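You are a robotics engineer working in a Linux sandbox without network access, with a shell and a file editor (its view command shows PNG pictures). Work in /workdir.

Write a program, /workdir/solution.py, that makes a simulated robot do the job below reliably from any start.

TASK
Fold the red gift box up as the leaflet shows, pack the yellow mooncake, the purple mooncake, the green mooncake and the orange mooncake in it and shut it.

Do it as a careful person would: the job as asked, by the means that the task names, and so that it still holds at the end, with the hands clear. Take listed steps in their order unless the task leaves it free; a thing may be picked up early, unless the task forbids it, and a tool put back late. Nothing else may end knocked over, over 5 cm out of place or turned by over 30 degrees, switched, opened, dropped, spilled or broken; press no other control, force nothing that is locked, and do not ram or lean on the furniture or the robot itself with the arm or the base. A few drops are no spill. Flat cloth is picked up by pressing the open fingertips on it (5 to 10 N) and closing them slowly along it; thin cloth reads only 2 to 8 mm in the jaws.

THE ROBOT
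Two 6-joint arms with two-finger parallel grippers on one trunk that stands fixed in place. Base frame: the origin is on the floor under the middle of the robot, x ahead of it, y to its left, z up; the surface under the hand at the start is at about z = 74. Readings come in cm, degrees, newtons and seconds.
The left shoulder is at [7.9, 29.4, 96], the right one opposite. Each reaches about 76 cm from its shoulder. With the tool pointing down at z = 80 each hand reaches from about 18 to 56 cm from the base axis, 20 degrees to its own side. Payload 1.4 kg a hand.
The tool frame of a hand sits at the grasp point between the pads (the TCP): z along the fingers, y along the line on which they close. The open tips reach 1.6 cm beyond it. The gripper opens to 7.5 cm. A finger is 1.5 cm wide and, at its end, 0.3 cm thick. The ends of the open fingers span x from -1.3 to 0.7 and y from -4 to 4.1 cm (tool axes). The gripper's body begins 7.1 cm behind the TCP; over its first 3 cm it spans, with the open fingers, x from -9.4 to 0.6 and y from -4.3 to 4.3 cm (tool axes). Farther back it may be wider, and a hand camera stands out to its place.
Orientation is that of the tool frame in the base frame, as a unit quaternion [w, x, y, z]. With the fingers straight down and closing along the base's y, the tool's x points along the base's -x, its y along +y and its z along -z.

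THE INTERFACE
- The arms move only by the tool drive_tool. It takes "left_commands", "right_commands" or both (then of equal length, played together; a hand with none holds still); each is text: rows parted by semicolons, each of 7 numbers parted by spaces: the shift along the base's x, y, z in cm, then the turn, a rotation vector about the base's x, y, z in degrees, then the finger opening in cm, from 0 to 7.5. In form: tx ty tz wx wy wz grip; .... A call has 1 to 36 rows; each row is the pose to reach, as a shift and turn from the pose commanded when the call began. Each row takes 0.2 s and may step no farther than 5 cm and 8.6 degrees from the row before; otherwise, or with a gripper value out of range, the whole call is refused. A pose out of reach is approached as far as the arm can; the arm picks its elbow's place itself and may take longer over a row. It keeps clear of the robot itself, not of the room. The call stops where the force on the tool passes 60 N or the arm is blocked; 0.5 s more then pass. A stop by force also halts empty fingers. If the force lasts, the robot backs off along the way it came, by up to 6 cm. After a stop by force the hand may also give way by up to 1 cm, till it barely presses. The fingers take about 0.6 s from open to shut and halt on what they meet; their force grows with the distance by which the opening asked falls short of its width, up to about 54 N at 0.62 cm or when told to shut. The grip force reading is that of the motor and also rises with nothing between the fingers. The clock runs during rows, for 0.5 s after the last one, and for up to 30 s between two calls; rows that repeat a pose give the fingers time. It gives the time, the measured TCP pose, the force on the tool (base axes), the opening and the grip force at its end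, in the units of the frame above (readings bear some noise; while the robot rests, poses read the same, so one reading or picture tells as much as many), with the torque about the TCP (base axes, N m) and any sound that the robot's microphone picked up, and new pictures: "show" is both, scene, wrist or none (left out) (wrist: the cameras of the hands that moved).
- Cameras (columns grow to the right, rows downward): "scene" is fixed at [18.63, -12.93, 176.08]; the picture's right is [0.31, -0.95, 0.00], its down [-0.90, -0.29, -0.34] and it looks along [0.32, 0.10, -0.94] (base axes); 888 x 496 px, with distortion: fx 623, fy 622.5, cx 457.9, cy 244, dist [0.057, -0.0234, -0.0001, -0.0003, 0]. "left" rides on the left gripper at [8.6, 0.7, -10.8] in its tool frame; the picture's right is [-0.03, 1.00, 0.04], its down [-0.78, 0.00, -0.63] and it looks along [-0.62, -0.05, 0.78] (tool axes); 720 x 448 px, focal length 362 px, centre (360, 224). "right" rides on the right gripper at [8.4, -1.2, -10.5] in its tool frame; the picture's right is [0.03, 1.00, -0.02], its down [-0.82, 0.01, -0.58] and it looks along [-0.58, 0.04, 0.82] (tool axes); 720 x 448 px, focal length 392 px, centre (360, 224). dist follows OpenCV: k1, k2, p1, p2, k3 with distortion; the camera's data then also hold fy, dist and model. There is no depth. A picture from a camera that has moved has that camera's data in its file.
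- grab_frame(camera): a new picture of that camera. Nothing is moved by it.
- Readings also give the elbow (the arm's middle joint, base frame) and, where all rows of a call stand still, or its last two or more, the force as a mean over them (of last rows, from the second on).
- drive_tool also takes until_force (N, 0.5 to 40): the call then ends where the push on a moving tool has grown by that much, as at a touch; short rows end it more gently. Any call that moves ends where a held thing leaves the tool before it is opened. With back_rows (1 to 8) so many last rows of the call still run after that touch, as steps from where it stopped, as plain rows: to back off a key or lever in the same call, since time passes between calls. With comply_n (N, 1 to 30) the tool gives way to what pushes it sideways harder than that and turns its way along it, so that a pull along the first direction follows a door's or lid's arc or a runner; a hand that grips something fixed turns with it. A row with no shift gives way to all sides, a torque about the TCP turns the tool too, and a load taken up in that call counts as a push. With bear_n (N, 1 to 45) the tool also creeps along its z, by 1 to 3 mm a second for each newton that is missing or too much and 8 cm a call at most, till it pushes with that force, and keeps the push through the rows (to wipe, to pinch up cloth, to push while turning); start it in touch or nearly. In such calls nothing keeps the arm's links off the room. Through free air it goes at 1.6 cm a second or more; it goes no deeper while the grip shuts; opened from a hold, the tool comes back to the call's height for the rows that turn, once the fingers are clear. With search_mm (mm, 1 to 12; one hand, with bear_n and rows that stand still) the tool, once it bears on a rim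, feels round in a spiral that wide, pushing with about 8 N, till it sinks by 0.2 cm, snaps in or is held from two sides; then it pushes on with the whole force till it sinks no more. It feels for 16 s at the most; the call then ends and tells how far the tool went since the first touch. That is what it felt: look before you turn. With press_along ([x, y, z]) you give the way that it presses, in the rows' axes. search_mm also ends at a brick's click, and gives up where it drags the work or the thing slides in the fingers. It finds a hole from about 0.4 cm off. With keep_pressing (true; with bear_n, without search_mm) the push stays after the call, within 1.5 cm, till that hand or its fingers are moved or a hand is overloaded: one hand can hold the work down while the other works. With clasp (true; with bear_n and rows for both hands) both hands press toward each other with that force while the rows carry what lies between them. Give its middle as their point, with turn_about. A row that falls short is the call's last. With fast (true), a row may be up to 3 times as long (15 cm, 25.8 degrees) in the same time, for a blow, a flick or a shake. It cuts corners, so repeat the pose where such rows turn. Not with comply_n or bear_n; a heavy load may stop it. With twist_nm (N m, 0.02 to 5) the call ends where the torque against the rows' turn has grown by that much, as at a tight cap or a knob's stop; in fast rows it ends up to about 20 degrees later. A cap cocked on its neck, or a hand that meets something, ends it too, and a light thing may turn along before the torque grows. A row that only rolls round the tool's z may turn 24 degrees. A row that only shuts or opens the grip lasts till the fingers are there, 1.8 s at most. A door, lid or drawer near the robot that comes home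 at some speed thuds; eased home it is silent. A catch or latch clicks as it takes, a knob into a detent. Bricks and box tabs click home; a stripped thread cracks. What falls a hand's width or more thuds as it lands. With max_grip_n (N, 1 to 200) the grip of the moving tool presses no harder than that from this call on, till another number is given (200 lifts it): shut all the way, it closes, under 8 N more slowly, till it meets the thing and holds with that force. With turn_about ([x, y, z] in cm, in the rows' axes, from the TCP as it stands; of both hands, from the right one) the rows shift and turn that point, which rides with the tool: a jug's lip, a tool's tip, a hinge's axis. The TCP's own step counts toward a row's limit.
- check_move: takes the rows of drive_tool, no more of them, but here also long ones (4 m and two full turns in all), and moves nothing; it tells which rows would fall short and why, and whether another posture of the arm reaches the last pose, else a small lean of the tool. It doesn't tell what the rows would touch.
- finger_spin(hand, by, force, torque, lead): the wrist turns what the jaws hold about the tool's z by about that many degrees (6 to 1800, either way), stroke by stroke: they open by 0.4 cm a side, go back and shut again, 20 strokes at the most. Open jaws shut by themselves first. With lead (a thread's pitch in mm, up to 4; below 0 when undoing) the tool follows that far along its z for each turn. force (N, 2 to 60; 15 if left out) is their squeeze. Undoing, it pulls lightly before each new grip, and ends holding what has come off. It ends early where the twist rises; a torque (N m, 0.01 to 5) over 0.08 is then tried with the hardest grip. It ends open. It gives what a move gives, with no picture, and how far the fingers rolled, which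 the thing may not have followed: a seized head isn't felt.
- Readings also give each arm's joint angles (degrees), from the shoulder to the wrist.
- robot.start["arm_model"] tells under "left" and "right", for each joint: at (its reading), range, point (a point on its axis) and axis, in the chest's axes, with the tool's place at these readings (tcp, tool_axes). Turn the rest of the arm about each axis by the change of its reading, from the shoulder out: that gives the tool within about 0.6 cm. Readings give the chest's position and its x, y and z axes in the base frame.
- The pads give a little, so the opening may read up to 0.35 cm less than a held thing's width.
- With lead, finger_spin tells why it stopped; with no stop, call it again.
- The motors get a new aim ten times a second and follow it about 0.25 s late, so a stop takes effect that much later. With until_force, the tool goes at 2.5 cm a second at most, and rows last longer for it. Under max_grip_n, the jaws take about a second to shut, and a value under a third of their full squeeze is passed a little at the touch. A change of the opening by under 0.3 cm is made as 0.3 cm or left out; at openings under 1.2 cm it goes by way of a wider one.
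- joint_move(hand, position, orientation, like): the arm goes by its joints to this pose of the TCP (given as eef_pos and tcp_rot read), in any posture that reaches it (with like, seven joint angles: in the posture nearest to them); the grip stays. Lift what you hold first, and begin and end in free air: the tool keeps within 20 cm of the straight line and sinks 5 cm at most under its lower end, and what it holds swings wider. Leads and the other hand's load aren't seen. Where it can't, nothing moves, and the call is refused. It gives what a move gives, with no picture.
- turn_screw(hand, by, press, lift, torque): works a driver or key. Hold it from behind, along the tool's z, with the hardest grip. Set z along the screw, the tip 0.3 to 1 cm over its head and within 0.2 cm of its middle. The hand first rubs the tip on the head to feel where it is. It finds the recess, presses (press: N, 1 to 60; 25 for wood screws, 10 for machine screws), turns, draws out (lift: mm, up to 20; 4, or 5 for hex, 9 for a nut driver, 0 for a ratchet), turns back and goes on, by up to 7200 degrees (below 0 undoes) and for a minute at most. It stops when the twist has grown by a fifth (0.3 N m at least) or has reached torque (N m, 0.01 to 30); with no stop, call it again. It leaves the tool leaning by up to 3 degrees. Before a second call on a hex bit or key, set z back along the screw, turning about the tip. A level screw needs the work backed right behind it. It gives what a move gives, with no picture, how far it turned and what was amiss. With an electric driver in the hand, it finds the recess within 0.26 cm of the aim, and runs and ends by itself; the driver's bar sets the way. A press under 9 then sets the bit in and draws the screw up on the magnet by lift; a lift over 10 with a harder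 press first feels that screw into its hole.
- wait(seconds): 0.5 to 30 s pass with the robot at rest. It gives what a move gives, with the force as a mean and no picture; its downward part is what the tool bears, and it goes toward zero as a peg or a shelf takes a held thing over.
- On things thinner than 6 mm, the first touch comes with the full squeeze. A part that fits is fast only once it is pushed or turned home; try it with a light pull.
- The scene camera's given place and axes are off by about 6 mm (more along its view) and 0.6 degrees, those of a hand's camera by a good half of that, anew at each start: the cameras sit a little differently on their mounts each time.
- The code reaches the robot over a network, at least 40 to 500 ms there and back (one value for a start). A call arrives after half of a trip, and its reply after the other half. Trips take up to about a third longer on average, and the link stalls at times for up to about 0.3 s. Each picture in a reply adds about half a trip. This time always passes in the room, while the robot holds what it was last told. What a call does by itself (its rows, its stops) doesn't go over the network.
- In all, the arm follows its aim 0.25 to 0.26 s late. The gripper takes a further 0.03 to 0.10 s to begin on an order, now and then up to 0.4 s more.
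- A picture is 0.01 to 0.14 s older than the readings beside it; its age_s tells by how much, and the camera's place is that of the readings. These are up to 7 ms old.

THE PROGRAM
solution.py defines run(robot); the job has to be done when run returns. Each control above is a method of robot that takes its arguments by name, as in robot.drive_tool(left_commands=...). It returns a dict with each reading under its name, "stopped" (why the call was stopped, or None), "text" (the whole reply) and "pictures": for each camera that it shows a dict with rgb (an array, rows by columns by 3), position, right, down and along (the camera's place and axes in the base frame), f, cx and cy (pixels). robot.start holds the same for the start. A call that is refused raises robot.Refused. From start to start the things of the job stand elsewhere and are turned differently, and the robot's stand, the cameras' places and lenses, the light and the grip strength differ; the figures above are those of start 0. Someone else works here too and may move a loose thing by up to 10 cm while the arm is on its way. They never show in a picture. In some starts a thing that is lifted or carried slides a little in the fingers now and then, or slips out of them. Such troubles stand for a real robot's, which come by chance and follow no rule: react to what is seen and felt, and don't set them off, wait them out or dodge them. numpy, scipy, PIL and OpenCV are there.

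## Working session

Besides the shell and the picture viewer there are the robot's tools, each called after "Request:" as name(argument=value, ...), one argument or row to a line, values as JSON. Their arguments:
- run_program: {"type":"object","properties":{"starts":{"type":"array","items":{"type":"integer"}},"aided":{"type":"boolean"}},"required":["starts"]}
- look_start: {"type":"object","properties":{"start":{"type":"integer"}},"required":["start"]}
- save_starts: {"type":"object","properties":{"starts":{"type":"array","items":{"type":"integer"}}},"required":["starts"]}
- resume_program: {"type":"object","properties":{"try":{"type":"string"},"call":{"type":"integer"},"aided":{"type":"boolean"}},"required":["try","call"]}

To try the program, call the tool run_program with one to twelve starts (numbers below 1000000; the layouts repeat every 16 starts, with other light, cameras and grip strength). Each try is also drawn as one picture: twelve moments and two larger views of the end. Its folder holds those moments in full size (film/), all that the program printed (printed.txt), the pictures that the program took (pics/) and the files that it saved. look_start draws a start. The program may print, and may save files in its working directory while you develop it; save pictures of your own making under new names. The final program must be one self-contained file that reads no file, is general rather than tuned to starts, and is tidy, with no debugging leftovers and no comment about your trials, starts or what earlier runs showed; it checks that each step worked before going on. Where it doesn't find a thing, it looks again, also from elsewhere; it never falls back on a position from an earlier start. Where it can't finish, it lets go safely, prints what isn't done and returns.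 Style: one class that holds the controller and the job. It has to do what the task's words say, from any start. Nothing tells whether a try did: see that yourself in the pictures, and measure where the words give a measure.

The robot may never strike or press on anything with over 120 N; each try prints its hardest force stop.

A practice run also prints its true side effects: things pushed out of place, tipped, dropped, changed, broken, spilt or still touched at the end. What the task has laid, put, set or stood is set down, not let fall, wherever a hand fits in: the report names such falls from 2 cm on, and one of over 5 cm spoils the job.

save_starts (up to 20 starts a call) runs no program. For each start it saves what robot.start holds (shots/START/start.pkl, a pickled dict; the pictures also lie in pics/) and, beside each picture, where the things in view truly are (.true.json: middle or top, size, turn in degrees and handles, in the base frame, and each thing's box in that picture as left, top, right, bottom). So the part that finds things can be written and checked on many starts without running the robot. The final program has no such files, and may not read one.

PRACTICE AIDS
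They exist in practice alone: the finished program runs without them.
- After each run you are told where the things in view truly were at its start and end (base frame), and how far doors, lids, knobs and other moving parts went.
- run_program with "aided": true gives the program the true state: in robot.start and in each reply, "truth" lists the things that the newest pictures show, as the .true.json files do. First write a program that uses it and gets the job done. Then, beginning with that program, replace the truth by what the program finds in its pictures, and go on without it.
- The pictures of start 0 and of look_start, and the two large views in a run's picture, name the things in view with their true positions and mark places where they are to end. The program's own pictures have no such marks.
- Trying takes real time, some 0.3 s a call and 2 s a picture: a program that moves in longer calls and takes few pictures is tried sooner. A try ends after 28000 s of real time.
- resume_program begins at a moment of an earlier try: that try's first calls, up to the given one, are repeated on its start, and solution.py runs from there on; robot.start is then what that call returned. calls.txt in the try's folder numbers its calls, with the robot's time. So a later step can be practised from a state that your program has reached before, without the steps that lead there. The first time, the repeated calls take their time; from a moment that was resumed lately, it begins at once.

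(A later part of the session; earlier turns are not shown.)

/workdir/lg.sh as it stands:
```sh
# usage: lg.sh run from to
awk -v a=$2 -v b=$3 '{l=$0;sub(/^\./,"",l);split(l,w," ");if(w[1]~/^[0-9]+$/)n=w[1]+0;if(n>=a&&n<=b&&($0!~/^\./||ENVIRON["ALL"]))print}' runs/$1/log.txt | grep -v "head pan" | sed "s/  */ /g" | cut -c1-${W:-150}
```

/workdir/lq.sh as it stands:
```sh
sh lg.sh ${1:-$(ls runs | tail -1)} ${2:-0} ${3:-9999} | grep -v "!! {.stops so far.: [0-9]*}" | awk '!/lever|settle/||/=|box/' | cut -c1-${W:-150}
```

```bash
cd /workdir && sed -n 1,330p src/d_job.py
```

```text
    # ------------------------------------------------------------------------ handling

    def park(self, hand):
        self.travel(hand, Way((33, 34, 97), tool(0, 15), 7.5), WORLD)
        self.idle.add(hand)

    @staticmethod
    def gazing(axes, target, distance=30):
        """The waypoint from which the hand's camera has the target in clear view beside the open fingers."""
        return Way(target - axes @ (distance * np.array([-.42, 0, .9]) + EYE), axes, 7.5)

    def survey(self):
        """Finds the blank and learns, by looking at it from several sides, where the hands truly are."""
        views = [self.view(camera, picture) for camera, picture in self.robot.start['pictures'].items()]
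        self.find_blank(views)
        self.observe(views=views)
        self.find_leaflet(views)
        self.park('right')
        seen = []
        for hand in SIDE:
            views = []
            for yaw, ahead, inward, distance in ((-10, 20, 25, 30), (-65, 25, 0, 30), (-30, 25, -15, 34), (15, 10, 25, 34)):
                self.travel(hand, self.roomiest(hand, [
                    self.gazing(tool(yaw - SIDE[hand] * self.state[3] - round_by, ahead, inward), (x, 3, 0), distance)
                    for x in (5, 10) for round_by in (0, 25, -25, 50)]))
                views.append(self.view(hand))
                self.observe(views=views[-1:])
            self.find_fingertips(views)
            self.travel(hand, Way((38, 30, 99), tool(-25, 30), 7.5), WORLD)
            seen.append(self.view(hand))
            self.park(hand)
        seen.append(self.view('scene'))
        if self.observe(views=seen[-1:]) < .5:
            raise Unfinished('the blank is not to be seen')
        self.find_leaflet(seen)
        self.table_front = self.on_table(self.obstacles('left')[0].data)[:, 0].min() + 2

    def hold_down(self, hand, at, axes, grip, force):
        """Pins the card to the table."""
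        spot = np.array([*at, CARD])
        self.travel(hand, Way(spot + 4 * Z, axes, grip))
        self.move(hand, Way(spot + Z), Way(spot), Way(), Way(push=-force * Z), speed=1)
        self.holding.add(hand)

    def hold_floor(self, hand, wall=90):
        """Pins the box by its floor, clear of the lid up to this angle of the back wall."""
        ways = [Way(np.array([x, 3, CARD]), tool(yaw, ahead, inward), 0, -24 * Z) for x in (-1, -3) for ahead in (25, 35)
                for yaw, inward in ((-45, 0), (-15, 0), (-50, -15), (-75, -15), (-75, -28), (-100, -28), (-100, 0))]
        way = self.roomiest(hand, ways, 4.5, angles={'back wall': wall})
        self.hold_down(hand, way.at[:2], way.axes, way.grip, 24)

    def slide_box(self, hand, goal):
        """Slides the box, which the hand has pinched, over the table to a place."""
        start, push = self.state[:4].copy(), self.frame(hand)[1].T @ self.push[hand]
        self.move(hand, Way(push=0 * Z))
        held = Way(*self.tip(hand))
        span = goal[:3] + turn(Z * goal[3]) @ held.at - start[:3] - turn(Z * start[3]) @ held.at
        places = np.linspace(start, goal, 3 + int(np.linalg.norm(span) / .8 + abs(goal[3] - start[3]) / 3))
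        self.play(hand, [(self.solve(hand, held._replace(at=held.at + .1 * Z), place), self.grip[hand], 0 * Z) for place in places])
        self.state[:4] = goal + np.r_[(self.frame(hand, goal)[1] @ (self.tip(hand, place=goal)[0] - held.at))[:2], 0, 0]
        self.move(hand, held._replace(push=push))
        self.expect(slide=2)

    def astride_flap(self, hand, flap, angle, grip=0, away=0):
        """The waypoint with the jaws astride a wing or the tuck of the raised lid."""
        x, y = (RIDGE + 2.2, 6.2) if flap == 'tuck flap' else (FLOOR_X + WALL + 4.5, LID_Y + 2.8)
        spin, shift = self.posed(hand, flap, {flap: angle})
        axes = spin @ turn(Y * 90) @ tool(-90, np.interp(self.angle('back wall'), (55, 80), (88, 72)))
        return Way(spin @ (x, y + away, CARD / 2) + shift, axes, grip)

    def take_flap(self, hand, flap):
        self.travel(hand, self.astride_flap(hand, flap, self.angle(flap), 4, 6))
        self.move(hand, self.astride_flap(hand, flap, self.angle(flap), 4), speed=1)
        self.settle(hand)
        self.pinch(hand)

    def leave_flap(self, hand):
        at, axes = self.tip(hand, self.aim[hand])
        self.move(hand, Way(grip=3), Way(), Way(at - 6 * axes[:, 2]))

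    def slide_blank(self, hand, goal):
        wing = hand + ' lid wing'
        self.park(OTHER[hand])
        self.take_flap(hand, wing)
        self.slide_box(hand, goal)
        self.leave_flap(hand)
        self.inspect(hand, 'back wall')

    def slide_tray(self, hand, goal):
        self.park(OTHER[hand])
        if self.locked:
            self.hold_wall(hand)
        else:
            self.hold_front(hand, 0)
        self.slide_box(hand, goal)
        self.inspect(hand, 'front wall')

    def let_go(self, hand, opening=2.6):
        """Eases the push, opens the jaws and draws the hand up and back."""
        at, axes = self.tip(hand)
        self.holding.discard(hand)
        self.move(hand, Way(push=0 * Z), Way(grip=max(self.width(hand), opening)), Way(), Way(at - 3 * axes[:, 2] + 5 * Z))
        self.idle.add(hand)

    def lever(self, hand, panel, spot, length, axes):
        """Bends a flat flap up: one finger pins the card at a spot of the crease, the other's pad lifts the edge."""
        span, edge = min(7.5, length + 1.6), np.array([spot[0], spot[1] + length, 0])

        def tilted(angle, about, reach, **more):
            return Way(about + turn(X * angle) @ Y * reach, turn(X * angle) @ axes, **more)

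        def levered(angle):
            return tilted(angle, edge - span * Y + CARD * Z, span / 2, push=-26 * Z)

        self.park(OTHER[hand])
        beside = tilted(-4.5, edge + .9 * Y, -span / 2, grip=span)
        self.travel(hand, beside._replace(at=beside.at + 4 * Z))
        self.move(hand, Way(beside.at + Z), speed=1)
        self.settle(hand)
        self.contact[hand] = outer = Y @ axes * SIDE[hand] * span / 2
        self.move(hand, Way(beside.at - .15 * Z), Way(), Way(push=-3 * Z), Way(beside.at + (0, -1.6, -.15), push=(0, -2.5, -3)), speed=.4)
        edge[1] = self.tip(hand)[0][1] + span / 2
        self.move(hand, tilted(-4, edge, -span / 2, push=(0, -2, -8)), Way(push=(0, -1.5, -26)))
        steps = list(np.linspace(-2.2, -.2, 5))     # the jaws close bit by bit as the load passes to the inner finger
        for angle in np.arange(-3.5, 6, .5):
            self.contact[hand] = outer * np.interp(angle, (-4, -.5), (1, -1))
            self.move(hand, tilted(angle, edge, -span / 2), Way())
            while steps and max(turn_of(self.tip(hand)[1] @ axes.T)[0], angle - 5) > steps[0]:
                self.play(hand, [(self.aim[hand], self.grip[hand] - .31, self.push[hand])] * 2, max_grip_n=10)
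                span, steps = self.width(hand), steps[1:]
            if not steps:
                break
        self.move(hand, *map(levered, np.r_[angle:angle + 4:.5, angle + 5:48:9j]))
        self.dwell(3)
        self.move(hand, *map(levered, np.linspace(48, 24, 5)))
        self.move(hand, Way(grip=span, push=-2 * Z), Way(grip=7.5, push=0 * Z))
        self.move(hand, Way(self.tip(hand)[0] + (0, 2, 5)), speed=1)
        self.expect({panel: 18}, slide=2)
        self.inspect(hand, panel)

    def inspect(self, hand, *panels, otherwise=None):
        """Looks at these panels, from further sides too while their creases stay in doubt."""
        spin, shift = self.posed(hand, panels[0], {})
        target = spin[:, :2] @ (PANELS[panels[0]].outline.mean(0) * (1, SIDE[hand])) + shift
        distance, aheads = 32, (15, 0, 30, 45, 60)
        if target[2] > 6:
            target, distance, aheads = np.array([3, 1, min(target[2], 11)]), 37, (40, 25, 55)
        for yaw, inward in ((-60, 0), (-20, 20), (-95, 0)):
            self.travel(hand, self.roomiest(hand, [self.gazing(tool(yaw, ahead, inward), target, distance) for ahead in aheads]))
            self.idle.add(hand)
            if self.observe(hand, 'scene', otherwise=otherwise) < SURE:
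                self.refind()
            elif all(self.doubt[CREASE[name], CREASE[name]] < 16 for name in panels):
                break

    def refind(self):
        """Searches for a box that is not as expected, and sets it down again if it has rocked back."""
        hands = [hand for hand in SIDE if hand in self.idle]
        for hand in hands:
            self.travel(hand, self.gazing(tool(-55, 25), (42, 0, TABLE), 42), WORLD)
            self.idle.add(hand)
        if not self.holding and not self.locked:
            self.expect({'back wall': min(self.angle('back wall'), set_after(90))})
        views, state, doubt, results = [self.view(camera) for camera in (*hands, 'scene')], self.state, self.doubt, []
        for rock in (0, self.angle('back wall')):
            self.state, self.doubt = self.search(views, np.r_[state[:ROCK], rock]), doubt.copy()
            self.expect({name: self.angle(name) for name in CREASE if abs(self.angle(name)) > 8 and name not in self.locked}, 2)
            results.append((self.observe(views=views), self.state, self.doubt))
        share, self.state, self.doubt = max(results, key=lambda result: result[0])
        if share < SURE:
            self.state, self.doubt = state, doubt
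            raise Unfinished('the box is not to be made out')
        if self.state[ROCK] > 10:
            arc = [Way(FLOOR_X * X + turn(Y * rock) @ (-7, 3, CARD), tool(-70, 25, 15), 0)
                   for rock in np.linspace(self.state[ROCK] + 20, 0, 9)]
            self.travel('left', arc[0])
            self.move('left', *arc, speed=.6)
            self.state[ROCK] = 0
            self.let_go('left')
            self.expect(slide=2)

    def squeeze(self, hand, force):
        self.play(hand, [(self.aim[hand], 0, self.push[hand])] * 5, max_grip_n=force)

    def pinch(self, hand, force=50, thickness=CARD):
        self.squeeze(hand, force)
        if not thickness / 3 < self.width(hand) < thickness + .6:
            raise Unfinished(f'the {hand} hand has missed the card')

    def dwell(self, seconds=5):
        """Gives a bent crease the time to set."""
        self.take(self.robot.wait(seconds=seconds))

    def posed(self, hand, panel, angles):
        """The turn and the shift of a panel at these crease angles, in the terms of the hand's waypoints."""
        mirror = np.array([1, SIDE[hand], 1])
        spin, shift = (part[NAMES.index(panel)] for part in panel_frames(np.r_[WORLD, self.bent(angles)[4:]]))
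        return mirror[:, None] * spin * mirror, shift * mirror

    def hooked(self, hand, panel, edge, angles, hook, depth, gap=0):
        """The waypoint at which the pad of the hindmost finger bears a panel's edge, and later its tip the face.

        `hook` gives the axes, the opening, and the push toward the panel's crease and on its face."""
        spin, shift = self.posed(hand, panel, angles)
        out = np.cross(Z, PANELS[panel].axis) * (1, SIDE[hand], 1)
        spoke, face = spin @ out, spin[:, 2]
        on_pad = spoke @ out > -hook.axes[:, 2] @ out
        forward = -np.sign(hook.axes[:, 1] @ out) * hook.axes[:, 1]
        pad = np.cross(forward, np.cross(out, Z)) if on_pad else spoke
        at = spin @ (*edge, 0) + shift - depth * pad - (gap + .1) * face + forward * hook.grip / 2
        return hook._replace(at=at, push=np.array([-spoke, face]).T @ hook.push * (gap <= 0))

    def against(self, hand, panel, spot, angle, axes, gap=0):
        """The waypoint at which the shut fingers hold a panel at an angle, near a spot of its outside."""
        index, (_, pivot, hinge, outline) = NAMES.index(panel), PANELS[panel]
        mirror = np.array([1, SIDE[hand], 1])
        spin, shift = (part[index] for part in panel_frames(np.r_[WORLD, self.bent({panel: angle})[4:]]))
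        spin, spot = mirror[:, None] * spin, np.array([*spot, 0]) * mirror
        edges = FINGER_EDGES @ axes.T @ spin
        level = edges[FINGER_EDGES[:, 2] == 0]
        weights = np.exp(5 * level[:, 2])
        tip = spot - weights @ level / weights.sum()
        edges += tip
        over = (BOUNDS[index, :, :2] @ edges[:, :2].T < BOUNDS[index, :, 2:]).all(0)
        tip[2] -= edges[over, 2].max(initial=0) + gap
        strain = max(0, angle - max(self.angle(panel), set_after(angle))) * (gap <= 0)
        force = SPRING * np.ptp(outline @ hinge[:2]) * strain / np.cross(hinge, spot - pivot)[2]
        return Way(spin @ tip + shift * mirror, axes, 0, force * spin[:, 2])

    @staticmethod
    def spread(way, grip):
        """The waypoint with the jaws open and the inner finger where the shut ones were."""
        return way._replace(at=way.at + way.axes[:, 1] * grip / 2, grip=grip)

    @staticmethod
    def on_wing(lid, wing, out, grip, wall=None):
        """The waypoint with the jaws astride a wing, for these slopes of the lid, the wing and the back wall."""
        wall = lid if wall is None else wall
        rise, face = turn(-Y * lid)[:, ::2].T
        spoke, across = cos(wing) * Y + sin(wing) * face, sin(wing) * Y - cos(wing) * face
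        along = -cos(12) * spoke + sin(12) * rise
        at = ((FLOOR_X, LID_Y, CARD / 2) + turn(-Y * wall) @ X * WALL + 6.5 * rise + out * spoke
              - across * (grip - CARD) / 2)
        return Way(at, np.array([np.cross(across, along), across, along]).T, grip, face * wall / 30)

    def on_side_flap(self, slope, out, grip):
        way = self.on_wing(0, slope, out, grip)
        return Way(way.at + (-19, FLOOR_Y + WALL + WALL_TOP - LID_Y, 0), way.axes @ turn(-Y * 18), grip)

    def bend_side_flap(self, hand):
        flap = hand + ' inner wall'
        self.bend(flap, 10, lambda: self.lever(hand, flap, (.3, FLOOR_Y + WALL + WALL_TOP), FLAP - WALL - WALL_TOP, tool(0, 25)))

    def hold_side_flap(self, hand):
        self.bend_side_flap(hand)
        under, lift = self.on_side_flap(37, 0, 4.5), min(1.1, self.angle(hand + ' inner wall') / 21)
        self.travel(hand, under._replace(at=under.at + (0, 8, 3)))
        self.move(hand, Way(under.at + (0, 7.5, lift)), speed=.7)
        self.settle(hand)
        self.move(hand, Way(under.at + (0, 3.8, lift)), Way(self.on_side_flap(37, 0, 1.5).at + (0, 3.6, lift + .2), grip=1.5),
                  self.on_side_flap(37, 3.6, CARD), speed=.5)
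        self.pinch(hand)

    def drag_blank(self, hand, goal):
        """Draws the flat blank to a place by the end of a side flap."""
        self.hold_side_flap(hand)
        self.slide_box(hand, self.state[:4] - 2.5 * np.r_[turn(Z * self.leaflet[3]) @ X, 0])
        self.slide_box(hand, goal)
        self.leave_flap(hand)
        self.inspect(hand, 'back wall')

    def lift_back_wall(self, hand):
        """Lifts the lid, and the back wall with it, by one of its wings."""
        helper, wing = OTHER[hand], hand + ' lid wing'
        if self.angle(wing) < 15:
            self.lever(hand, wing, (20, LID_Y), WING, tool(0, 33))
        under, lift = self.on_wing(0, 37, 0, 4.5), np.clip(self.angle(wing) / 33, .4, .8)
        self.travel(hand, under._replace(at=under.at + (0, 7.5, 3)))
        self.hold_floor(helper)
        self.move(hand, Way(under.at + (0, 7, lift)), Way(under.at + (0, 4.5, lift)),
                  self.on_wing(0, 37, 3.5, 4.5), self.on_wing(0, 40, 1.8, 3), self.on_wing(0, 42, 1.8, CARD), speed=.7)
        self.pinch(hand, 25)
        for part in np.linspace(0, 1, 13)[1:].reshape(3, 4):
            self.move(hand, *(self.on_wing(78 * t, 42, 1.8, 0, 95 * t) for t in part), speed=1)
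        self.dwell()
        self.move(hand, Way(grip=3, push=0 * Z), self.on_wing(50, 35, 2.5, 3)._replace(push=0 * Z), Way(self.on_wing(50, 30, 8, 3).at))
        self.expect({wing: 25, 'back wall': 40})
        self.inspect(hand, 'back wall', wing)
        self.let_go(helper)

    def push_back_wall(self, hand, angle=112):
        """Reaches in behind the half-raised back wall and folds it beyond upright."""
        helper, start = OTHER[hand], self.angle('back wall')

        def behind(angle, gap=0):
            way = self.against(hand, 'back wall', (11.6, 7), angle, tool(0, 0, 60), gap=gap)
            return self.spread(way, 3 * (angle < 85 and not gap))

        entry = np.array([14, 8, 2.1]) if start < 45 else behind(start, 1.5).at
        self.hold_floor(helper, angle)
        self.travel(hand, Way(entry + (0, 10, 3), behind(0).axes, 3))
        self.move(hand, Way(entry + 8 * Y), Way(entry))
        self.move(hand, *map(behind, np.linspace(max(50, start), angle, 12)), speed=.7)
        self.dwell(8)
        self.move(hand, *(behind(a, .3) for a in np.linspace(angle, set_after(angle) - 10, 8)))
        self.move(hand, Way(self.tip(hand)[0] + (1, 11, 2)))
        self.expect({'back wall': set_after(angle)})
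        self.inspect(hand, 'back wall')

    def astride_front(self, hand, angle, grip=0, hold=(2, 4.3, 32)):
        """The waypoint with the jaws astride the front wall; `hold` gives their height on it, their Y and their lean outward."""
        height, y, lean = hold
        spin, shift = self.posed(hand, 'front wall', {'front wall': angle})
        return Way(spin @ (-FLOOR_X - height, y, CARD / 2) + shift, tool(-90, lean, angle - 90), grip)

    def lift_front_wall(self, hand):
        """Takes the flat front wall in the jaws, while the other hand tips the box back by a side flap."""
        helper, spin = OTHER[hand], turn(Y * 15)
        self.hold_side_flap(helper)
        self.expect()
        self.inspect(hand, 'front wall')
        before = self.spread(Way(np.array([-14, 4.3, 1.7]), tool(-90, 32, -30)), 7.5)
        self.travel(hand, before._replace(at=before.at + 3 * Z))
        self.move(hand, before, speed=1)
        self.settle(hand)
        at, axes = self.tip(helper, self.aim[helper])
        self.move(helper, Way(FLOOR_X * X + spin @ (at - FLOOR_X * X), spin @ axes))
        self.move(hand, self.spread(Way(np.array([-9, 4.3, 1.6]), tool(-90, 32, -44)), 5), speed=1)
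        self.move(helper, Way(grip=3.5))
        self.pinch(hand)
```

```bash
cd /workdir && sed -n 330,625p src/d_job.py
```

```text
        self.pinch(hand)
        self.leave_flap(helper)
        self.park(helper)
        self.move(hand, self.astride_front(hand, 55), speed=.7)
        self.swing_front_wall(hand, 55, 110, (2, 4.3, 32))

    def fold_front_wall(self, hand):
        """Folds the standing front wall far over by its corner, where the hand passes beside the lid."""
        hold, start = (3.6, 8.1, 52), max(self.angle('front wall'), 55)
        way = self.astride_front(hand, start, 4.5, hold)
        self.travel(hand, way._replace(at=way.at - 6 * way.axes[:, 2]))
        self.move(hand, way, speed=1)
        self.settle(hand)
        self.pinch(hand)
        self.slide_box(hand, np.r_[42, self.state[1:3], 3 * SIDE[hand]])
        self.swing_front_wall(hand, start, 141, hold)

    def swing_front_wall(self, hand, start, most, hold):
        def swing(*ends):
            self.move(hand, *(self.astride_front(hand, angle, 0, hold)._replace(push=-max(0, angle - rest) / 18 * Z)
                              for angle in np.linspace(*ends, 9)), speed=.7)

        rest = set_after(most)
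        swing(start, most)
        self.dwell(8)
        swing(most, rest)
        self.expect({'front wall': rest})
        self.leave_flap(hand)
        self.inspect(hand, 'front wall')

    def steady(self, hand, hold, panel):
        """Has the other hand take hold of the box, unless it has one, and looks how the panel lies then."""
        if OTHER[hand] not in self.holding:
            self.expect()
            self.inspect(hand, panel)
            hold(OTHER[hand])
            self.expect()
            self.inspect(hand, panel)

    def fold_ear(self, hand, wall, angle=150):
        """Turns an ear of a standing wall in, and so far beyond that it stays along the floor's edge."""
        ear, end = f'{hand} {wall} ear', END[wall]

        def behind(angle, gap=0):
            axes = tool(np.clip((angle - 35) / 2, 0, 50), 0, 55) if end > 0 else tool(-85, 48, np.interp(angle, (50, 140), (-22, 15)))
            return self.against(hand, ear, (9.5 * end, EAR_Y + 4.2), angle, axes, gap)

        self.steady(hand, self.hold_front, ear)
        start = min(self.angle(ear), 0) - 10 * (end < 0)
        first = behind(start, 1.2)
        self.travel(hand, first._replace(at=first.at + (0, 4, 3)))
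        self.move(hand, Way(first.at + ((0, 3.6, 0) if end > 0 else (-1, 5, 0))), first)
        self.follow(hand, map(behind, np.arange(angle, start + 10, -14)[::-1]))
        self.dwell()
        self.move(hand, *(behind(a, .3) for a in np.linspace(angle - 10, 60, 6)))
        self.move(hand, Way(self.tip(hand)[0] + (0, 2, 4)))
        self.expect({ear: set_after(angle)})
        self.inspect(hand, ear)

    def astride_ear(self, hand, wall, fold=90, grip=0):
        ear = hand + ' back ear'
        spin, shift = self.posed(hand, ear, {'back wall': wall, ear: fold})
        return Way(spin @ (9.5, EAR_Y + 3.5, CARD / 2) + shift, tool(0, wall - 43), grip)

    def draw_near(self, hand):
        """Slides the box, which the hand has pinched, so near that the arm need not stretch for the back ear."""
        way = self.astride_ear(hand, self.angle('back wall'))
        places = np.linspace(self.state[:4], np.r_[min(41, self.state[0]), self.state[1:4]], 6)
        self.slide_box(hand, max(places, key=lambda place: min(self.solve(hand, way, place)[2], -35)))

    def hold_ear(self, hand):
        """Pinches the back wall's folded ear, the handle by which the wall is righted and the box held."""
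        way = self.astride_ear(hand, self.angle('back wall'), self.angle(hand + ' back ear'), 3)
        self.travel(hand, way._replace(at=way.at - 5.5 * way.axes[:, 2]))
        self.move(hand, way, speed=1)
        self.settle(hand)
        self.pinch(hand)
        self.holding.add(hand)
        self.lower_ear(hand, 72)

    def lower_ear(self, hand, wall):
        """Turns the back wall to an angle by the ear that the hand holds."""
        at, hinge, start = self.tip(hand)[0], PANELS['back wall'].pivot, self.angle('back wall')
        for angle in np.linspace(start, wall, 3)[1:]:
            spin = turn(Y * (start - angle))
            self.move(hand, Way(hinge + spin @ (at - hinge), tool(0, angle - 43), 0, (30 - angle) / 7 * Z), speed=.5)
        self.expect({'back wall': wall, hand + ' back ear': 90}, 1, 5)

    def hold_front(self, hand, force=18):
        """Pins the box at the foot of the front wall, which the jaws hold a little short of upright."""
        def astride(angle, height, grip):
            return self.astride_front(hand, angle, grip, (height, 4.3, 32))

        start = self.angle('front wall')
        self.travel(hand, astride(start, 8.5, 3.5))
        self.move(hand, astride(start, 5, 3.5), astride(84, 2, 3), speed=1)
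        self.settle(hand)
        self.move(hand, astride(84, 1.2, 1.5), speed=.5)
        self.pinch(hand, 30)
        self.move(hand, astride(84, .3, 0), Way(push=-force * Z))
        self.holding.add(hand)
        self.expect({'front wall': 84}, 1, 3)

    def raise_side(self, hand):
        """Stands a side wall up by the edge of its inner half."""
        chain = [f'{hand} {name}' for name in SIDE_WALL]
        self.steady(hand, self.hold_wall if self.locked else self.hold_front, chain[2])
        start = [self.angle(name) for name in chain]

        def lifted(angle, gap=0):
            angles = dict(zip(chain, np.maximum(start, (angle, angle / 6, 20 * (angle > 5)))))
            hook = Way(None, tool(0, 22, np.interp(angle, (30, 90), (50, 32))), 4.5, (0, angle / 80))
            return self.hooked(hand, chain[2], (-1, FLOOR_Y + FLAP), angles, hook, 2.6, gap)

        first = lifted(0)
        first.at[2] = max(first.at[2], 2.2)
        self.travel(hand, Way(first.at + (0, 3.5, 3), first.axes, first.grip))
        self.move(hand, Way(first.at + 3.5 * Y), speed=.7)
        self.settle(hand)
        self.move(hand, first, Way(), Way(), *map(lifted, range(10, 91, 10)), speed=.7)
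        self.dwell()
        self.move(hand, *(lifted(angle, .6) for angle in range(80, 39, -10)))
        at = self.tip(hand)[0]
        self.move(hand, Way(at + (0, 2.5, 1)), Way(at + (0, 3, 5)))
        self.expect({chain[0]: 50, chain[2]: 20})
        self.inspect(hand, chain[0], chain[2])

    def roll_side(self, hand):
        """Rolls a side wall's inner half over the ears with one finger while the other holds the outer half."""
        chain = [f'{hand} {name}' for name in SIDE_WALL]
        start = [self.angle(name) for name in chain]

        def rolled(outer, bend, lean, gap=0):
            bend = max(bend, start[1] + start[2] - 10)
            top = max(bend / 3, bend - 90)
            spin, shift = self.posed(hand, chain[2], dict(zip(chain, (outer, top, bend - top))))
            at = spin @ (np.interp(bend, (30, 110), (.5, 1.2)), FLOOR_Y + FLAP - 1.5, -.2 - gap) + shift
            across = (.2 + gap + (FLOOR_Y - at[1]) * sin(outer) + at[2] * cos(outer)) / sin(outer + lean)
            return self.spread(Way(at, tool(0, 47, lean), push=-3 * Z * (bend > 100)), across if bend > outer + 7 else 6)

        first = rolled(start[0], start[1] + start[2], 40, 1.5)
        self.travel(hand, first._replace(at=first.at + (0, 2, 2)))
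        self.move(hand, first)
        self.settle(hand)
        self.move(hand, rolled(55, 15, 40), rolled(60, 20, 40), rolled(70, 25, 40), rolled(82, 28, 40), rolled(86, 50, 40), speed=.7)
        for bend, lean in ((70, 36), (90, 30), (110, 24), (135, 18), (155, 10), (170, 0)):
            self.move(hand, rolled(88, bend, lean), speed=.5, max_grip_n=10)
            if bend == 110 and hand == self.first:
                self.lower_ear(OTHER[hand], 91)
        self.squeeze(hand, 10)
        self.squeeze(hand, 40)
        self.holding.add(hand)
        self.expect(dict(zip(chain, (90, 58, 122))), 1, 2)

    def seat_tabs(self, hand):
        """Presses the rolled wall down with the palm while the inner finger alone holds its tabs over the slots."""
        def bearing_down(force, outward=0, gap=0):
            axes = tool(0, 47) @ turn(-X * .7 * outward)
            return Way((-3.4, 9.4, WALL + 2 * CARD + gap) - axes @ HEEL, axes, 2.2, outward * Y - force * Z)

        self.clicks, self.contact[hand] = 0, HEEL
        self.move(OTHER[hand], Way(push=-20 * Z))
        for outward in (8, 10, 7, 11, 9):
            self.move(hand, bearing_down(0, outward, .7), Way(), Way(), Way(), speed=.4)
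            for force in (6, 14, 22, 29, 35):
                if not self.clicks:
                    self.move(hand, bearing_down(force, outward), speed=.4)
                    self.dwell(1.5)
            seated = self.clicks > 0
            if seated:
                self.move(hand, bearing_down(34, 5))
                self.dwell(4)
            self.move(hand, bearing_down(15), bearing_down(0), bearing_down(0, 0, .6))
            self.squeeze(hand, 40)
            if seated:
                break
        self.move(OTHER[hand], Way(push=0 * Z))
        return self.clicks > 0

    def hold_wall(self, hand):
        """Pins the finished tray by its side wall, in front of the wing."""
        ways = [Way(np.array([-1.5, EAR_Y, 3.9]), tool(0, ahead), 3, -20 * Z) for ahead in (46, 39, 32, 25, 18)]
        way = max(ways, key=lambda way: min(0, self.room(hand, way, self.things(), 9)))
        self.travel(hand, way._replace(at=way.at + (-2, 0, 4.5)))
        self.move(hand, Way(way.at), speed=1)
        self.settle(hand)
        self.pinch(hand, 50, 3 * CARD)
        self.move(hand, Way(push=-16 * Z))
        self.holding.add(hand)

    def twist(self, hand, flap, most):
        """Pinches a flap of the raised lid and turns it to an angle."""
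        rest = set_after(most)
        self.recentre(hand)
        self.steady(hand, self.hold_wall, 'lid')
        self.take_flap(hand, flap)
        self.move(hand, *(self.astride_flap(hand, flap, angle) for angle in np.linspace(self.angle(flap), most, 9)), speed=.7)
        self.dwell()
        self.move(hand, *(self.astride_flap(hand, flap, angle) for angle in np.linspace(most, rest, 4)))
        self.leave_flap(hand)
        self.expect({flap: rest})
        self.inspect(hand, flap, 'lid')

    def fold_wing(self, hand):
        """Turns a wing round onto the lid and presses it flat there, so that it springs back only to upright."""
        wing = hand + ' lid wing'
        self.bend(wing, 45, lambda: self.twist(hand, wing, 104))
        self.steady(hand, self.hold_wall, 'lid')
        spin, shift = self.posed(hand, 'lid', {})
        crease = spin @ (FLOOR_X + WALL + 4.8, LID_Y, 0) + shift

        def sweeping(before, beside, grip, push=(0, 0)):
            return self.spread(Way(crease + (-before, beside, 0), tool(-90, 71), push=-np.array([*push, 0])), grip)

        self.travel(hand, sweeping(3.3, 6.5, 5.2))
        self.move(hand, sweeping(3.3, 3, 5.2))
        self.follow(hand, [sweeping(3.7, 1, 5.2, (.8, 2.5)), sweeping(3.7, 0, 5.2, (.2, 3)),
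                           sweeping(3.5, -1.3, 4.6, (0, 3)), sweeping(2.7, -2.4, 3, (0, 3))])
        self.move(hand, sweeping(1.2, -3.1, 1.3, (0, 1.5)), speed=.6, max_grip_n=50)
        self.dwell(10)
        self.move(hand, sweeping(3, -2.5, 4), sweeping(3.7, 0, 5), sweeping(3.7, 6, 5))
        self.expect({wing: 100})
        self.inspect(hand, wing)

    def hold_rim(self, hand):
        """Pins the tray by the top of its side wall, from outside the sweep of the lid."""
        way = Way(np.array([-3.3, 9.2, WALL + .8]), tool(-90, 66), 4)
        self.travel(hand, way._replace(at=way.at + (0, 2, 3)))
        self.move(hand, Way(way.at + .7 * Z), speed=.7)
        self.settle(hand)
        self.move(hand, Way(way.at - .2 * Z), Way(), Way(push=-20 * Z), speed=.4)
        self.holding.add(hand)
        if self.tip(hand)[0][2] < WALL - 2:
            raise Unfinished(f'the {hand} hand has slipped off the wall')

    def astride_ridge(self, hand, lid, tuck, gap=0):
        """The waypoint with one fingertip on the tuck and, once the lid is low enough, the other on the lid."""
        angles, points, faces = {'lid': lid, 'tuck flap': tuck, 'back wall': 90}, [], []
        for panel, x in (('tuck flap', 3.2), ('lid', -2.3)):
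            spin, shift = self.posed(hand, panel, angles)
            points.append(spin @ (RIDGE + x, -1, -.2) + shift)
            faces.append(spin[:, 2])
        span = points[1] - points[0]
        axes = tool(-90, np.interp(lid, (0, 45), (42, 20)), -max(-8, bearing(span[0], span[2])))
        way = Way(points[0] - gap * axes[:, 2], axes, push=(faces[0] * (tuck - 45) / 14 + faces[1] * lid / 30) * (gap <= 0))
        return self.spread(way, np.linalg.norm(span))

    def open_lid(self, hand):
        """Stands the lid up again, with a finger's pad under the tuck that has stayed outside."""
        def under(lid, gap=0, away=0):
            spin, shift = self.posed(hand, 'tuck flap', {'lid': lid})
            axes = turn(-Y * min(lid + self.angle('tuck flap'), 85)) @ tool(-90, 72)
            push = spin[:, 2] * min(0, lid - 50) / 25 * (gap <= 0)
            return self.spread(Way(spin @ (RIDGE + 3.3, 5.5 + away, CARD + gap) + shift, axes, push=push), 5.5)

        self.steady(hand, self.hold_rim, 'lid')
        start = self.angle('lid')
        self.travel(hand, under(start, 2.7, 6))
        self.settle(hand)
        self.move(hand, under(start, 2.7), under(start), speed=.7)
        self.steer(hand, map(under, np.linspace(start, -14, 10)))
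        self.dwell(10)
        self.move(hand, under(0, 1), under(10, 1.5), under(10, 1.5, 6))
        self.expect({'lid': 10, 'tuck flap': 50})
        self.inspect(hand, 'tuck flap', 'lid')

    def on_lid(self, hand, lid, force, lean=0):
        """The waypoint with the fingertips pressing on the lid, close to its ridge."""
        spin, shift = self.posed(hand, 'lid', {'lid': lid, 'back wall': 90})
        axes, grip = tool(-90, 20, -lean), 4.6 - lean / 55
        return Way(spin @ (RIDGE - 2.3, -1, -.2) + shift - axes[:, 1] * grip / 2, axes, grip, force * spin[:, 2])

    def shut_lid(self, hand):
        """Lowers the lid and bends the tuck in behind the front wall."""
        self.steady(hand, self.hold_rim, 'lid')
        lid, tuck = self.angle('lid'), self.angle('tuck flap')
        path = np.r_[np.linspace((lid, tuck), (52, 68), 8), np.linspace((52, 75), (55, 114), 7), np.linspace((57, 114), (72, 106), 6)]
        self.travel(hand, self.astride_ridge(hand, lid, tuck, 2))
        self.move(hand, self.astride_ridge(hand, lid, tuck, .2), speed=.6)
        self.steer(hand, [self.astride_ridge(hand, *angles) for angles in path])
        self.move(hand, self.on_lid(hand, 74, 3, 40), speed=.7)
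        self.release()
        self.move(hand, *(self.on_lid(hand, lid, 4, lean) for lid, lean in ((80, 27), (83, 17), (86, 8), (88, 0))), speed=.4)
        self.press_lid(hand)

    def press_lid(self, hand):
        if hand in self.idle:
            self.travel(hand, self.on_lid(hand, self.angle('lid') - 15, 0))
        self.move(hand, self.on_lid(hand, 90, 4), speed=.4)
        self.move(hand, self.on_lid(hand, 91, 15))
        self.dwell(10)
        self.lid_home = self.tip(hand)[0][2] < WALL + .6
        self.let_go(hand)
        self.expect({'lid': 90, 'tuck flap': 90}, spread=8)
        self.inspect(hand, 'lid', otherwise={'lid': 55, 'tuck flap': 55})
```

```bash
cd /workdir && cat src/c_move.py
```

```text
    # ------------------------------------------------------------------------ moving

    def frame(self, hand, place=None):
        """Origin and axes in which a hand's waypoints are given; the right hand's are mirrored."""
        place = self.state if place is None else place
        return np.array(place[:3]), turn(Z * place[3]) * (1, SIDE[hand], 1)

    def tip(self, hand, motors=None, place=None):
        """Where the fingertips are, in the terms of the hand's waypoints."""
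        origin, frame = self.frame(hand, place)
        at, axes = true_links(self.state, hand, self.motors(hand) if motors is None else motors)[3]
        return frame.T @ (at - origin), frame.T @ axes * (1, SIDE[hand], 1)

    def solve(self, hand, way, place=None):
        """The motor angles that truly bring the fingertips to a waypoint."""
        origin, frame = self.frame(hand, place)
        error, foot = self.state[ARM[hand]], shoulder(hand)
        base = turn(error[3:6])
        at = foot + base.T @ (origin + frame @ way.at - foot - error[:3])
        axes = base.T @ (frame @ way.axes * (1, SIDE[hand], 1)) @ turn(-error[12:])
        return solve_arm(hand, at, axes, error[6:12])

    def clearance(self, hand, motors, grip, obstacles, bare=0):
        """The arm's gaps to the cakes and the other arm, the box, the table, the trunk, the leaflet and the walls.

        The last `bare` cm of the fingers may touch the box and the table."""
        card, spheres = obstacles
        body = self.body(hand, motors, grip)
        at, radius = body[:, :3], body[:, 3]
        counts = np.r_[np.tile(-FINGER[:, 2] > bare, 2), np.ones(len(body) - 2 * len(FINGER), bool)]
        x, y, z = ((at - self.leaflet[:3]) @ turn(Z * self.leaflet[3])).T
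        stand = np.c_[z * sin(LEAFLET_LEAN) - x * cos(LEAFLET_LEAN), np.abs(y) - LEAFLET_HALF,
                      z - LEAFLET_LENGTH * cos(LEAFLET_LEAN)] - 1
        gaps = [(cdist(at, spheres[:, :3]) - spheres[:, 3]).min(1) - radius,
                (card.query(at, distance_upper_bound=12)[0] - radius - CARD)[counts],
                (at[:, 2] - radius - self.state[2])[counts]]
        for outside in (np.maximum(TRUNK[0] - at, at - TRUNK[1]), stand):
            gaps.append(np.linalg.norm(np.maximum(outside, 0), axis=1) + np.minimum(outside.max(1), 0) - radius)
        gaps[3] = np.r_[gaps[3], (np.linalg.norm(at - shoulder(hand) + 2 * Z, axis=1) - radius - 7)[:-len(UPPER_LINK)]]
        gaps[4] = np.r_[gaps[4], TABLE_HALF - np.abs(y) - radius]
        return np.array([gap.min() for gap in gaps])

    def bent(self, angles):
        """The estimate with some creases at other angles."""
        state = self.state.copy()
        for name, angle in (angles or {}).items():
            state[CREASE[name]] = angle
        return state

    def obstacles(self, hand, angles=None):
        turns, shifts = panel_frames(self.bent(angles))
        card = np.einsum('pij,pj->pi', turns[FACES[0], :, :2], FACES[1]) + shifts[FACES[0]]
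        return cKDTree(card), np.vstack([self.body(OTHER[hand]), self.cake_spheres()])

    def things(self, but=None):
        """The obstacles without a cake and without the other arm, which can make way."""
        return self.obstacles('left')[0], np.vstack([np.zeros(4), self.cake_spheres(but)])

    def room(self, hand, way, obstacles, bare=0, place=None):
        """How freely a hand takes a pose: its least gap, less what it misses the pose by."""
        motors = self.solve(hand, way, place)
        at, axes = self.tip(hand, motors, place)
        miss = 3 * np.linalg.norm(at - way.at) + np.linalg.norm(turn_of(axes @ way.axes.T)) / 5
        gap = min(self.clearance(hand, motors, way.grip, obstacles, bare).min(), 2)
        if way.push is not None:
            asked = motors + self.give(hand, motors, self.frame(hand, place)[1] @ way.push)
            gap = min(gap, self.clearance(hand, asked, way.grip, obstacles)[3])
        return gap - miss

    def roomiest(self, hand, ways, bare=0, place=None, angles=None):
        """The first of the poses that leave the most room."""
        obstacles = self.obstacles(hand, angles)
        return max(ways, key=lambda way: round(self.room(hand, way, obstacles, bare, place), 1))

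    def give(self, hand, motors, push):
        """How far the soft joints give under a push."""
        arm = links(hand, motors)[3][1] @ self.contact[hand]
        return np.degrees(jacobian(hand, motors).T @ np.r_[push + .6 * Z, np.cross(arm, push * Z)] / 100 / STIFFNESS)

    def command(self, hand, motors, push):
        """The pose to ask for: beyond the wanted one by what the joints stick, sag and give."""
        friction = np.array([.3, .3 + .024 * np.linalg.norm(jacobian(hand, motors)[:2, 0]), .9, 1.05, .85, 1])
        aim = motors + friction * self.drag[hand] + self.give(hand, motors, push) + self.trim[hand]
        tip, axes = links(hand, np.clip(aim, LOWEST - 2, HIGHEST + 2))[3]
        return tip - TCP_TO_TIP * axes[:, 2], axes

    def drive(self, hand, poses, **options):
        """One call through as many of the poses as it takes; tells how many are done and why it ended early."""
        origin, axes = self.commanded[hand]
        path, (at, spin) = [], self.commanded[hand]
        for i, (goal, goal_spin, grip) in enumerate(poses[:36]):
            shift, swing = goal - at, turn_of(goal_spin @ spin.T)
            count = 1 + int(max(np.linalg.norm(shift) / 4.8, np.linalg.norm(swing) / 8.4))
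            path += [(at + shift * t, turn(swing * t) @ spin, grip, int(i + t)) for t in np.arange(1, count + 1) / count]
            at, spin = goal, goal_spin
        path = path[:36]
        text = ';'.join(' '.join(f'{number:.3f}' for number in (*(at - origin), *turn_of(spin @ axes.T), grip))
                        for at, spin, grip, _ in path)
        self.take(self.robot.drive_tool(**{hand + '_commands': text}, **options))
        why = self.reading['stopped'] or ''.join(self.reading[key] for key in self.reading if 'out of reach' in key)
        if not why:
            self.commanded[hand] = path[-1][:2]
            return path[-1][3], ''
        for halted in SIDE if self.reading['stopped'] else [hand]:
            self.commanded[halted] = self.read_tcp(halted)
            self.adrift.add(halted)
        row, short = re.search(r'row (\d+)', why), re.search(r'short by ([\d.]+) cm and ([\d.]+) degrees', why)
        if not row:
            return 0, why
        at, spin, _, done = path[min(int(row[1]), len(path)) - 1]
        if short and not self.reading['stopped']:       # under a push the command lies beyond the pose that is read
            backs = self.commanded[hand][0] - at, turn_of(self.commanded[hand][1] @ spin.T)
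            shift, swing = (back * min(1, float(by) / (np.linalg.norm(back) + 1e-9)) for back, by in zip(backs, short.groups()))
            self.commanded[hand] = at + shift, turn(swing) @ spin
        return done, why

    def play(self, hand, rows, **options):
        """Drives a hand through rows of motor angles, opening and push (base axes)."""
        poses = []
        for motors, grip, push in rows:
            self.drag[hand] = np.clip(self.drag[hand] + (motors - self.aim[hand]) / .4, -1, 1)
            self.aim[hand], self.grip[hand], self.push[hand] = motors, grip, push
            poses.append((*self.command(hand, motors, push), np.clip(grip, 0, 7.5)))
        stops = 0
        while poses:
            done, why = self.drive(hand, poses, **options)
            poses, stops = poses[done:], stops + bool(why)
            if stops > 3 or (self.reading['stopped'] and 'left the tool' not in why):
                self.aim[hand], self.push[hand] = self.motors(hand), np.zeros(3)
                raise Unfinished(f'the {hand} hand was stopped: {why}')
            if self.reading['stopped']:
                other = OTHER[hand]
                self.drive(other, [(*self.command(other, self.aim[other], self.push[other]), self.grip[other])])

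    def settle(self, hand):
        """Takes up, in free air, what the joints have stayed off their aim."""
        for _ in range(4):
            miss = self.aim[hand] - self.motors(hand)
            if np.linalg.norm(jacobian(hand, self.aim[hand])[:3] @ np.radians(miss)) < .12 or hand in self.adrift:
                break
            drag = np.where(np.abs(miss) > .12, np.sign(miss), self.drag[hand])
            self.trim[hand] += np.clip(miss, -1, 1) * np.where(drag * self.drag[hand] > .6, .6, -.4)
            self.drag[hand] = np.where(drag * self.drag[hand] > .6, self.drag[hand], .8 * drag)
            self.play(hand, [(self.aim[hand], self.grip[hand], self.push[hand])])

    def regain(self, hand):
        """After a stop the robot's commanded pose is unknown; a move by the joints sets it anew."""
        at, axes = self.command(hand, self.aim[hand], np.zeros(3))
        x, y, z, w = Rotation.from_matrix(axes).as_quat()
        try:
            self.take(self.robot.joint_move(hand=hand, position=at.tolist(), orientation=[w, x, y, z],
                                            like=self.reading[hand + '_joint angles']))
        except self.robot.Refused:
            return
        self.commanded[hand] = at, axes
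        self.adrift.discard(hand)

    def rows(self, hand, ways, speed=1.5, place=None):
        """Rows along straight lines through the waypoints, at `speed` cm a row."""
        frame = self.frame(hand, place)[1]
        last = Way(*self.tip(hand, self.aim[hand], place), self.grip[hand], frame.T @ self.push[hand])
        rows = []
        for way in ways:
            way = Way(*(old if new is None else np.asarray(new, float) for old, new in zip(last, way)))
            shift, spin, gain = way.at - last.at, turn_of(way.axes @ last.axes.T), way.push - last.push
            count = 1 + int(max(np.linalg.norm(shift) / speed, np.linalg.norm(spin) / 6,
                                np.linalg.norm(gain) / 3, abs(way.grip - last.grip) / 2 / speed))
            for t in np.arange(1, count + 1) / count:
                motors = self.solve(hand, Way(last.at + shift * t, turn(spin * t) @ last.axes), place)
                rows.append((motors, last.grip + (way.grip - last.grip) * t, frame @ (last.push + gain * t)))
            last = way
        return rows

    def move(self, hand, *ways, speed=1.5, place=None, **options):
        self.play(hand, self.rows(hand, ways, speed, place), **options)

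    def follow(self, hand, ways):
        """Pushes card along the waypoints, step by step, and harder by as much as the fingertips lag."""
        extra = 0
        for way in ways:
            along = way.push / (np.linalg.norm(way.push) + 1e-9)
            self.move(hand, way._replace(push=way.push + extra * along), speed=.7)
            slope = jacobian(hand, self.aim[hand])[:3].T @ self.frame(hand)[1] @ along
            lag = (self.tip(hand, self.aim[hand])[0] - self.tip(hand)[0]) @ along
            extra = np.clip(extra + .8 * lag / max(.3, (slope ** 2 / STIFFNESS).sum() / 100), -2, 5)

    def steer(self, hand, ways):
        """Like `follow`, for card that gives way in any direction; the other hand holds the box against the push."""
        extra, down = np.zeros(3), self.push[OTHER[hand]] * Z
        for way in ways:
            self.move(OTHER[hand], Way(push=down - .8 * (way.push + extra) * X))
            self.move(hand, way._replace(push=way.push + extra), speed=.7)
            slope = jacobian(hand, self.aim[hand])[:3].T @ self.frame(hand)[1]
            lag = self.tip(hand, self.aim[hand])[0] - self.tip(hand)[0]
            if np.linalg.norm(lag) > 2:
                raise Unfinished(f'the {hand} hand is held up')
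            extra += .8 * np.linalg.solve(slope.T / STIFFNESS @ slope / 100 + .2 * np.eye(3), lag)
            extra /= max(1, np.linalg.norm(extra) / 4)
        self.move(OTHER[hand], Way(push=down))

    @staticmethod
    def sweep(hand, stops):
        """Evenly spaced motor angles through the stops."""
        path = []
        for a, b in zip(stops, stops[1:]):
            rate = jacobian(hand, (a + b) / 2) @ np.radians(b - a)
            count = 1 + int(max(np.linalg.norm(rate[:3]) / 2.5, np.degrees(np.linalg.norm(rate[3:])) / 7,
                                np.abs(b - a).max() / 8))
            path += list(np.linspace(a, b, count + 1)[1:])
        return path

    def route(self, hand, goal, grip):
        """Motor angles through free air to the goal, and the least gaps once the hand is under way."""
        obstacles = self.obstacles(hand)
        ends, grips = (self.aim[hand], goal), (self.grip[hand], grip)
        poses = [links(hand, end)[3] for end in ends]
        wanted = [min(2, self.clearance(hand, *end, obstacles).min()) for end in zip(ends, grips)]
        chance = np.random.default_rng(0)
        best = None
        for attempt in range(60):
            lift = Z * (2 + attempt % 5 * 4) + chance.normal(size=(2, 3)) * min(attempt // 5 * 2, 7)
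            vias = [solve_arm(hand, at + by, axes) for (at, axes), by in zip(poses, lift)] if attempt else []
            path = self.sweep(hand, [ends[0], *vias, ends[1]])
            path = [(motors, grips[2 * i + 2 > len(path)]) for i, motors in enumerate(path)]
            gaps = np.array([self.clearance(hand, *row, obstacles) for row in path])
            steps = np.arange(len(path))
            short = np.minimum(2, np.minimum(wanted[0] + .3 * steps, wanted[1] + .3 * steps[::-1])) - gaps.min(1)
            cost = (np.maximum(short, 0) ** 2).sum() + .02 * len(path)
            if best is None or cost < best[0]:
                best = cost, path, gaps[len(path) // 3:].min(0)
            if short.max() < .3:
                break
        return best[1:]

    def travel(self, hand, way, place=None):
        """Brings the hand to a waypoint, round whatever stands between; an idle other hand makes way."""
        if hand in self.holding:
            self.let_go(hand)
        grip, goal = self.grip[hand] if way.grip is None else way.grip, self.solve(hand, way, place)
        self.idle.discard(hand)
        path, gaps = self.route(hand, goal, grip)
        other = self.body(OTHER[hand])
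        near = min((cdist(body[:, :3], other[:, :3]) - body[:, 3:] - other[:, 3]).min()
                   for body in (self.body(hand, *row) for row in path[len(path) // 3:]))
        if near < 4 and OTHER[hand] in self.idle:
            self.park(OTHER[hand])
            path, gaps = self.route(hand, goal, grip)
        if gaps[[0, 2, 3]].min() < -1:
            raise Unfinished(f'the {hand} hand has no free way')
        self.trim[hand], self.contact[hand] = np.zeros(6), np.zeros(3)
        self.play(hand, [(*row, np.zeros(3)) for row in path])
        if hand in self.adrift:
            self.regain(hand)
```

```bash
cd /workdir && W=190 sh lq.sh 158_start200 150 262 | head -120
```

```text
 150 pick r 13.9,-25.1,2.0 e -0.0,-0.1,0.0 w7.5 g0.1 arm:0.4 
 151 nip r 13.9,-25.3,2.0 e 0.0,-0.3,0.1 w5.8 arm:-0.3 
 157 TAPS r 5.20 5.648:5.54/0.1 5.510:5.45/0.0 5.410:5.36/0.4 5.310:5.27/0.5 5.210:5.17/1.6 5.110:5.15/4.0
 158 pick r 13.9,-24.8,5.7 e -0.1,0.2,-0.2 w5.2 g4.2 arm:0.1 gre(49.4 -13.7 78.3 99 t1)
 160 travel r 2.2,50.3,4.0 e -0.3,-1.0,-0.8 w5.2 gre(-6.4 -61.3 77.0 -22 t3)
 165 put r 2.3,51.2,1.8 e -0.2,-0.1,0.6 w5.2 table:0.2 gre(-6.9 -62.1 74.9 -23 t0)
 170 put r 2.7,51.7,0.8 e 0.1,0.4,0.4 w5.2 table:-0.6 gre(-6.9 -62.4 74.9 -23 t0)
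 171 put r 3.0,51.6,0.8 e 0.5,0.3,0.4 w6.0 table:-0.6 
 172 put r 3.5,52.3,5.8 e 0.9,1.0,0.1 w6.1 table:0.3 
 173 put r 3.4,52.1,5.8 e 0.8,0.8,0.1 w7.5 
 175 MEAS gre d2.0 0.67 err -2.7,-1.7 y-1 sz0.3 h112
== s.fold_end_walls() from call 175 t 292.8
 178 OBS rs 0.78 -0.4,-0.2,0.5,-0.8 0.0s
-- slide the box into reach 178 
-- fold the left inner wall 178 
 180 travel l 0.4,19.9,4.0 e 0.1,-0.2,-0.3 w7.5 leaf:-1.2 
 200 lever l 0.4,18.1,2.3 e 0.1,-0.3,-0.6 w6.4 lwt=3 liw=55
 202 lever l -0.4,20.0,1.4 e -0.7,0.7,-0.3 w6.5 box(23.1 -21.7 73.8 -40 t0) lwt=0 liw=32
 203 lever l 0.3,19.9,2.1 e -0.0,0.7,0.3 w7.5 box(23.0 -22.0 73.8 -40 t0) liw=29
 207 OBS ls 0.75 -0.3,-0.1,0.5,-1.0 liw=30 0.1s
 209 hold_side l 0.1,23.1,2.9 e -0.1,0.1,-0.1 w4.5 
 210 hold_side l 0.6,19.7,2.3 e 0.4,0.0,0.0 w2.2 
 211 squeeze l 0.5,19.7,2.4 e 0.3,0.0,0.1 w0.2 box(22.6 -22.3 73.8 -40 t0) lwt=3 liw=32
 212 slide_box l 0.5,19.7,2.3 e 0.3,0.0,0.0 w0.2 
 213 slide_box l -2.0,19.5,2.4 e 0.0,-0.0,-0.1 w0.2 box(20.6 -21.0 73.8 -40 t0)
 214 slide_box l 0.5,19.7,2.3 e 0.0,0.0,-0.0 w0.2 
 215 slide_box l 0.5,19.7,2.3 e 0.0,0.0,-0.0 w0.2 
 217 slide_box l -11.6,40.5,2.7 e -0.0,-0.2,0.3 w0.2 box(41.0 -2.1 74.0 10 t1) low=2 liw=30
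 218 slide_box l 0.5,19.7,2.6 e -0.0,0.0,0.3 w0.2 
 219 leave_fla l -2.6,23.8,5.4 e -0.0,-0.0,0.1 w3.0 trunk:-0.3 
 220 travel l 4.1,7.5,15.4 e -0.2,0.0,0.8 w7.5 trunk:-0.1 
 222 OBS ls 0.93 0.1,-0.2,0.5,-0.8 liw=30? 0.1s
-- fold the back wall 222 
 223 travel l -2.4,37.2,22.9 e -0.3,0.1,0.0 w7.5 leaf:-1.5 
 237 lever r 19.0,10.7,-1.0 e -1.0,-0.2,-1.0 w6.0 box(40.9 -2.4 73.8 10 t0)
 240 lever r 20.3,10.2,1.8 e 0.3,-0.6,-0.6 w5.3 LIM3 box(40.3 -3.0 73.8 11 t0)
 242 lever r 17.0,12.5,1.2 e -3.0,1.0,-0.2 w5.3 LIM3 box(38.5 -4.5 73.8 8 t0)
 243 lever r 20.2,11.6,3.1 e 0.2,0.1,1.7 w7.5 box(40.6 -2.2 73.8 9 t0)
 247 OBS rs 0.91 0.9,0.1,0.5,-0.6 liw=30 0.3s
 248 travel r 19.5,15.0,5.2 e 0.4,0.0,0.4 w4.5 leaf:-1.1 LIM3 
 249 travel l -1.1,2.9,4.1 e -0.1,-0.1,-0.2 w0.0 leaf:-1.2 low=0
 251 lift_back r 19.4,10.0,1.1 e 0.3,-0.1,-0.3 w0.4 leaf:-1.7 LIM3 
 252 squeeze r 19.4,10.2,1.1 e 0.2,0.1,-0.3 w0.0 LIM3 
NOTE 252 the right hand has missed the card
 253 let_go l -2.2,4.3,7.5 e 0.5,0.2,0.3 w2.6 box(40.3 -3.3 73.8 10 t0)
 254 travel l -3.0,37.0,22.7 e 0.0,-0.0,-0.1 w7.5 leaf:-1.5 
 255 let_go r 18.8,12.2,8.9 e 0.2,-0.1,0.8 w2.6 LIM3 
 257 travel l -3.2,37.0,22.7 e -0.3,-0.0,-0.1 w7.5 leaf:-1.5 
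NOTE refind 258
```

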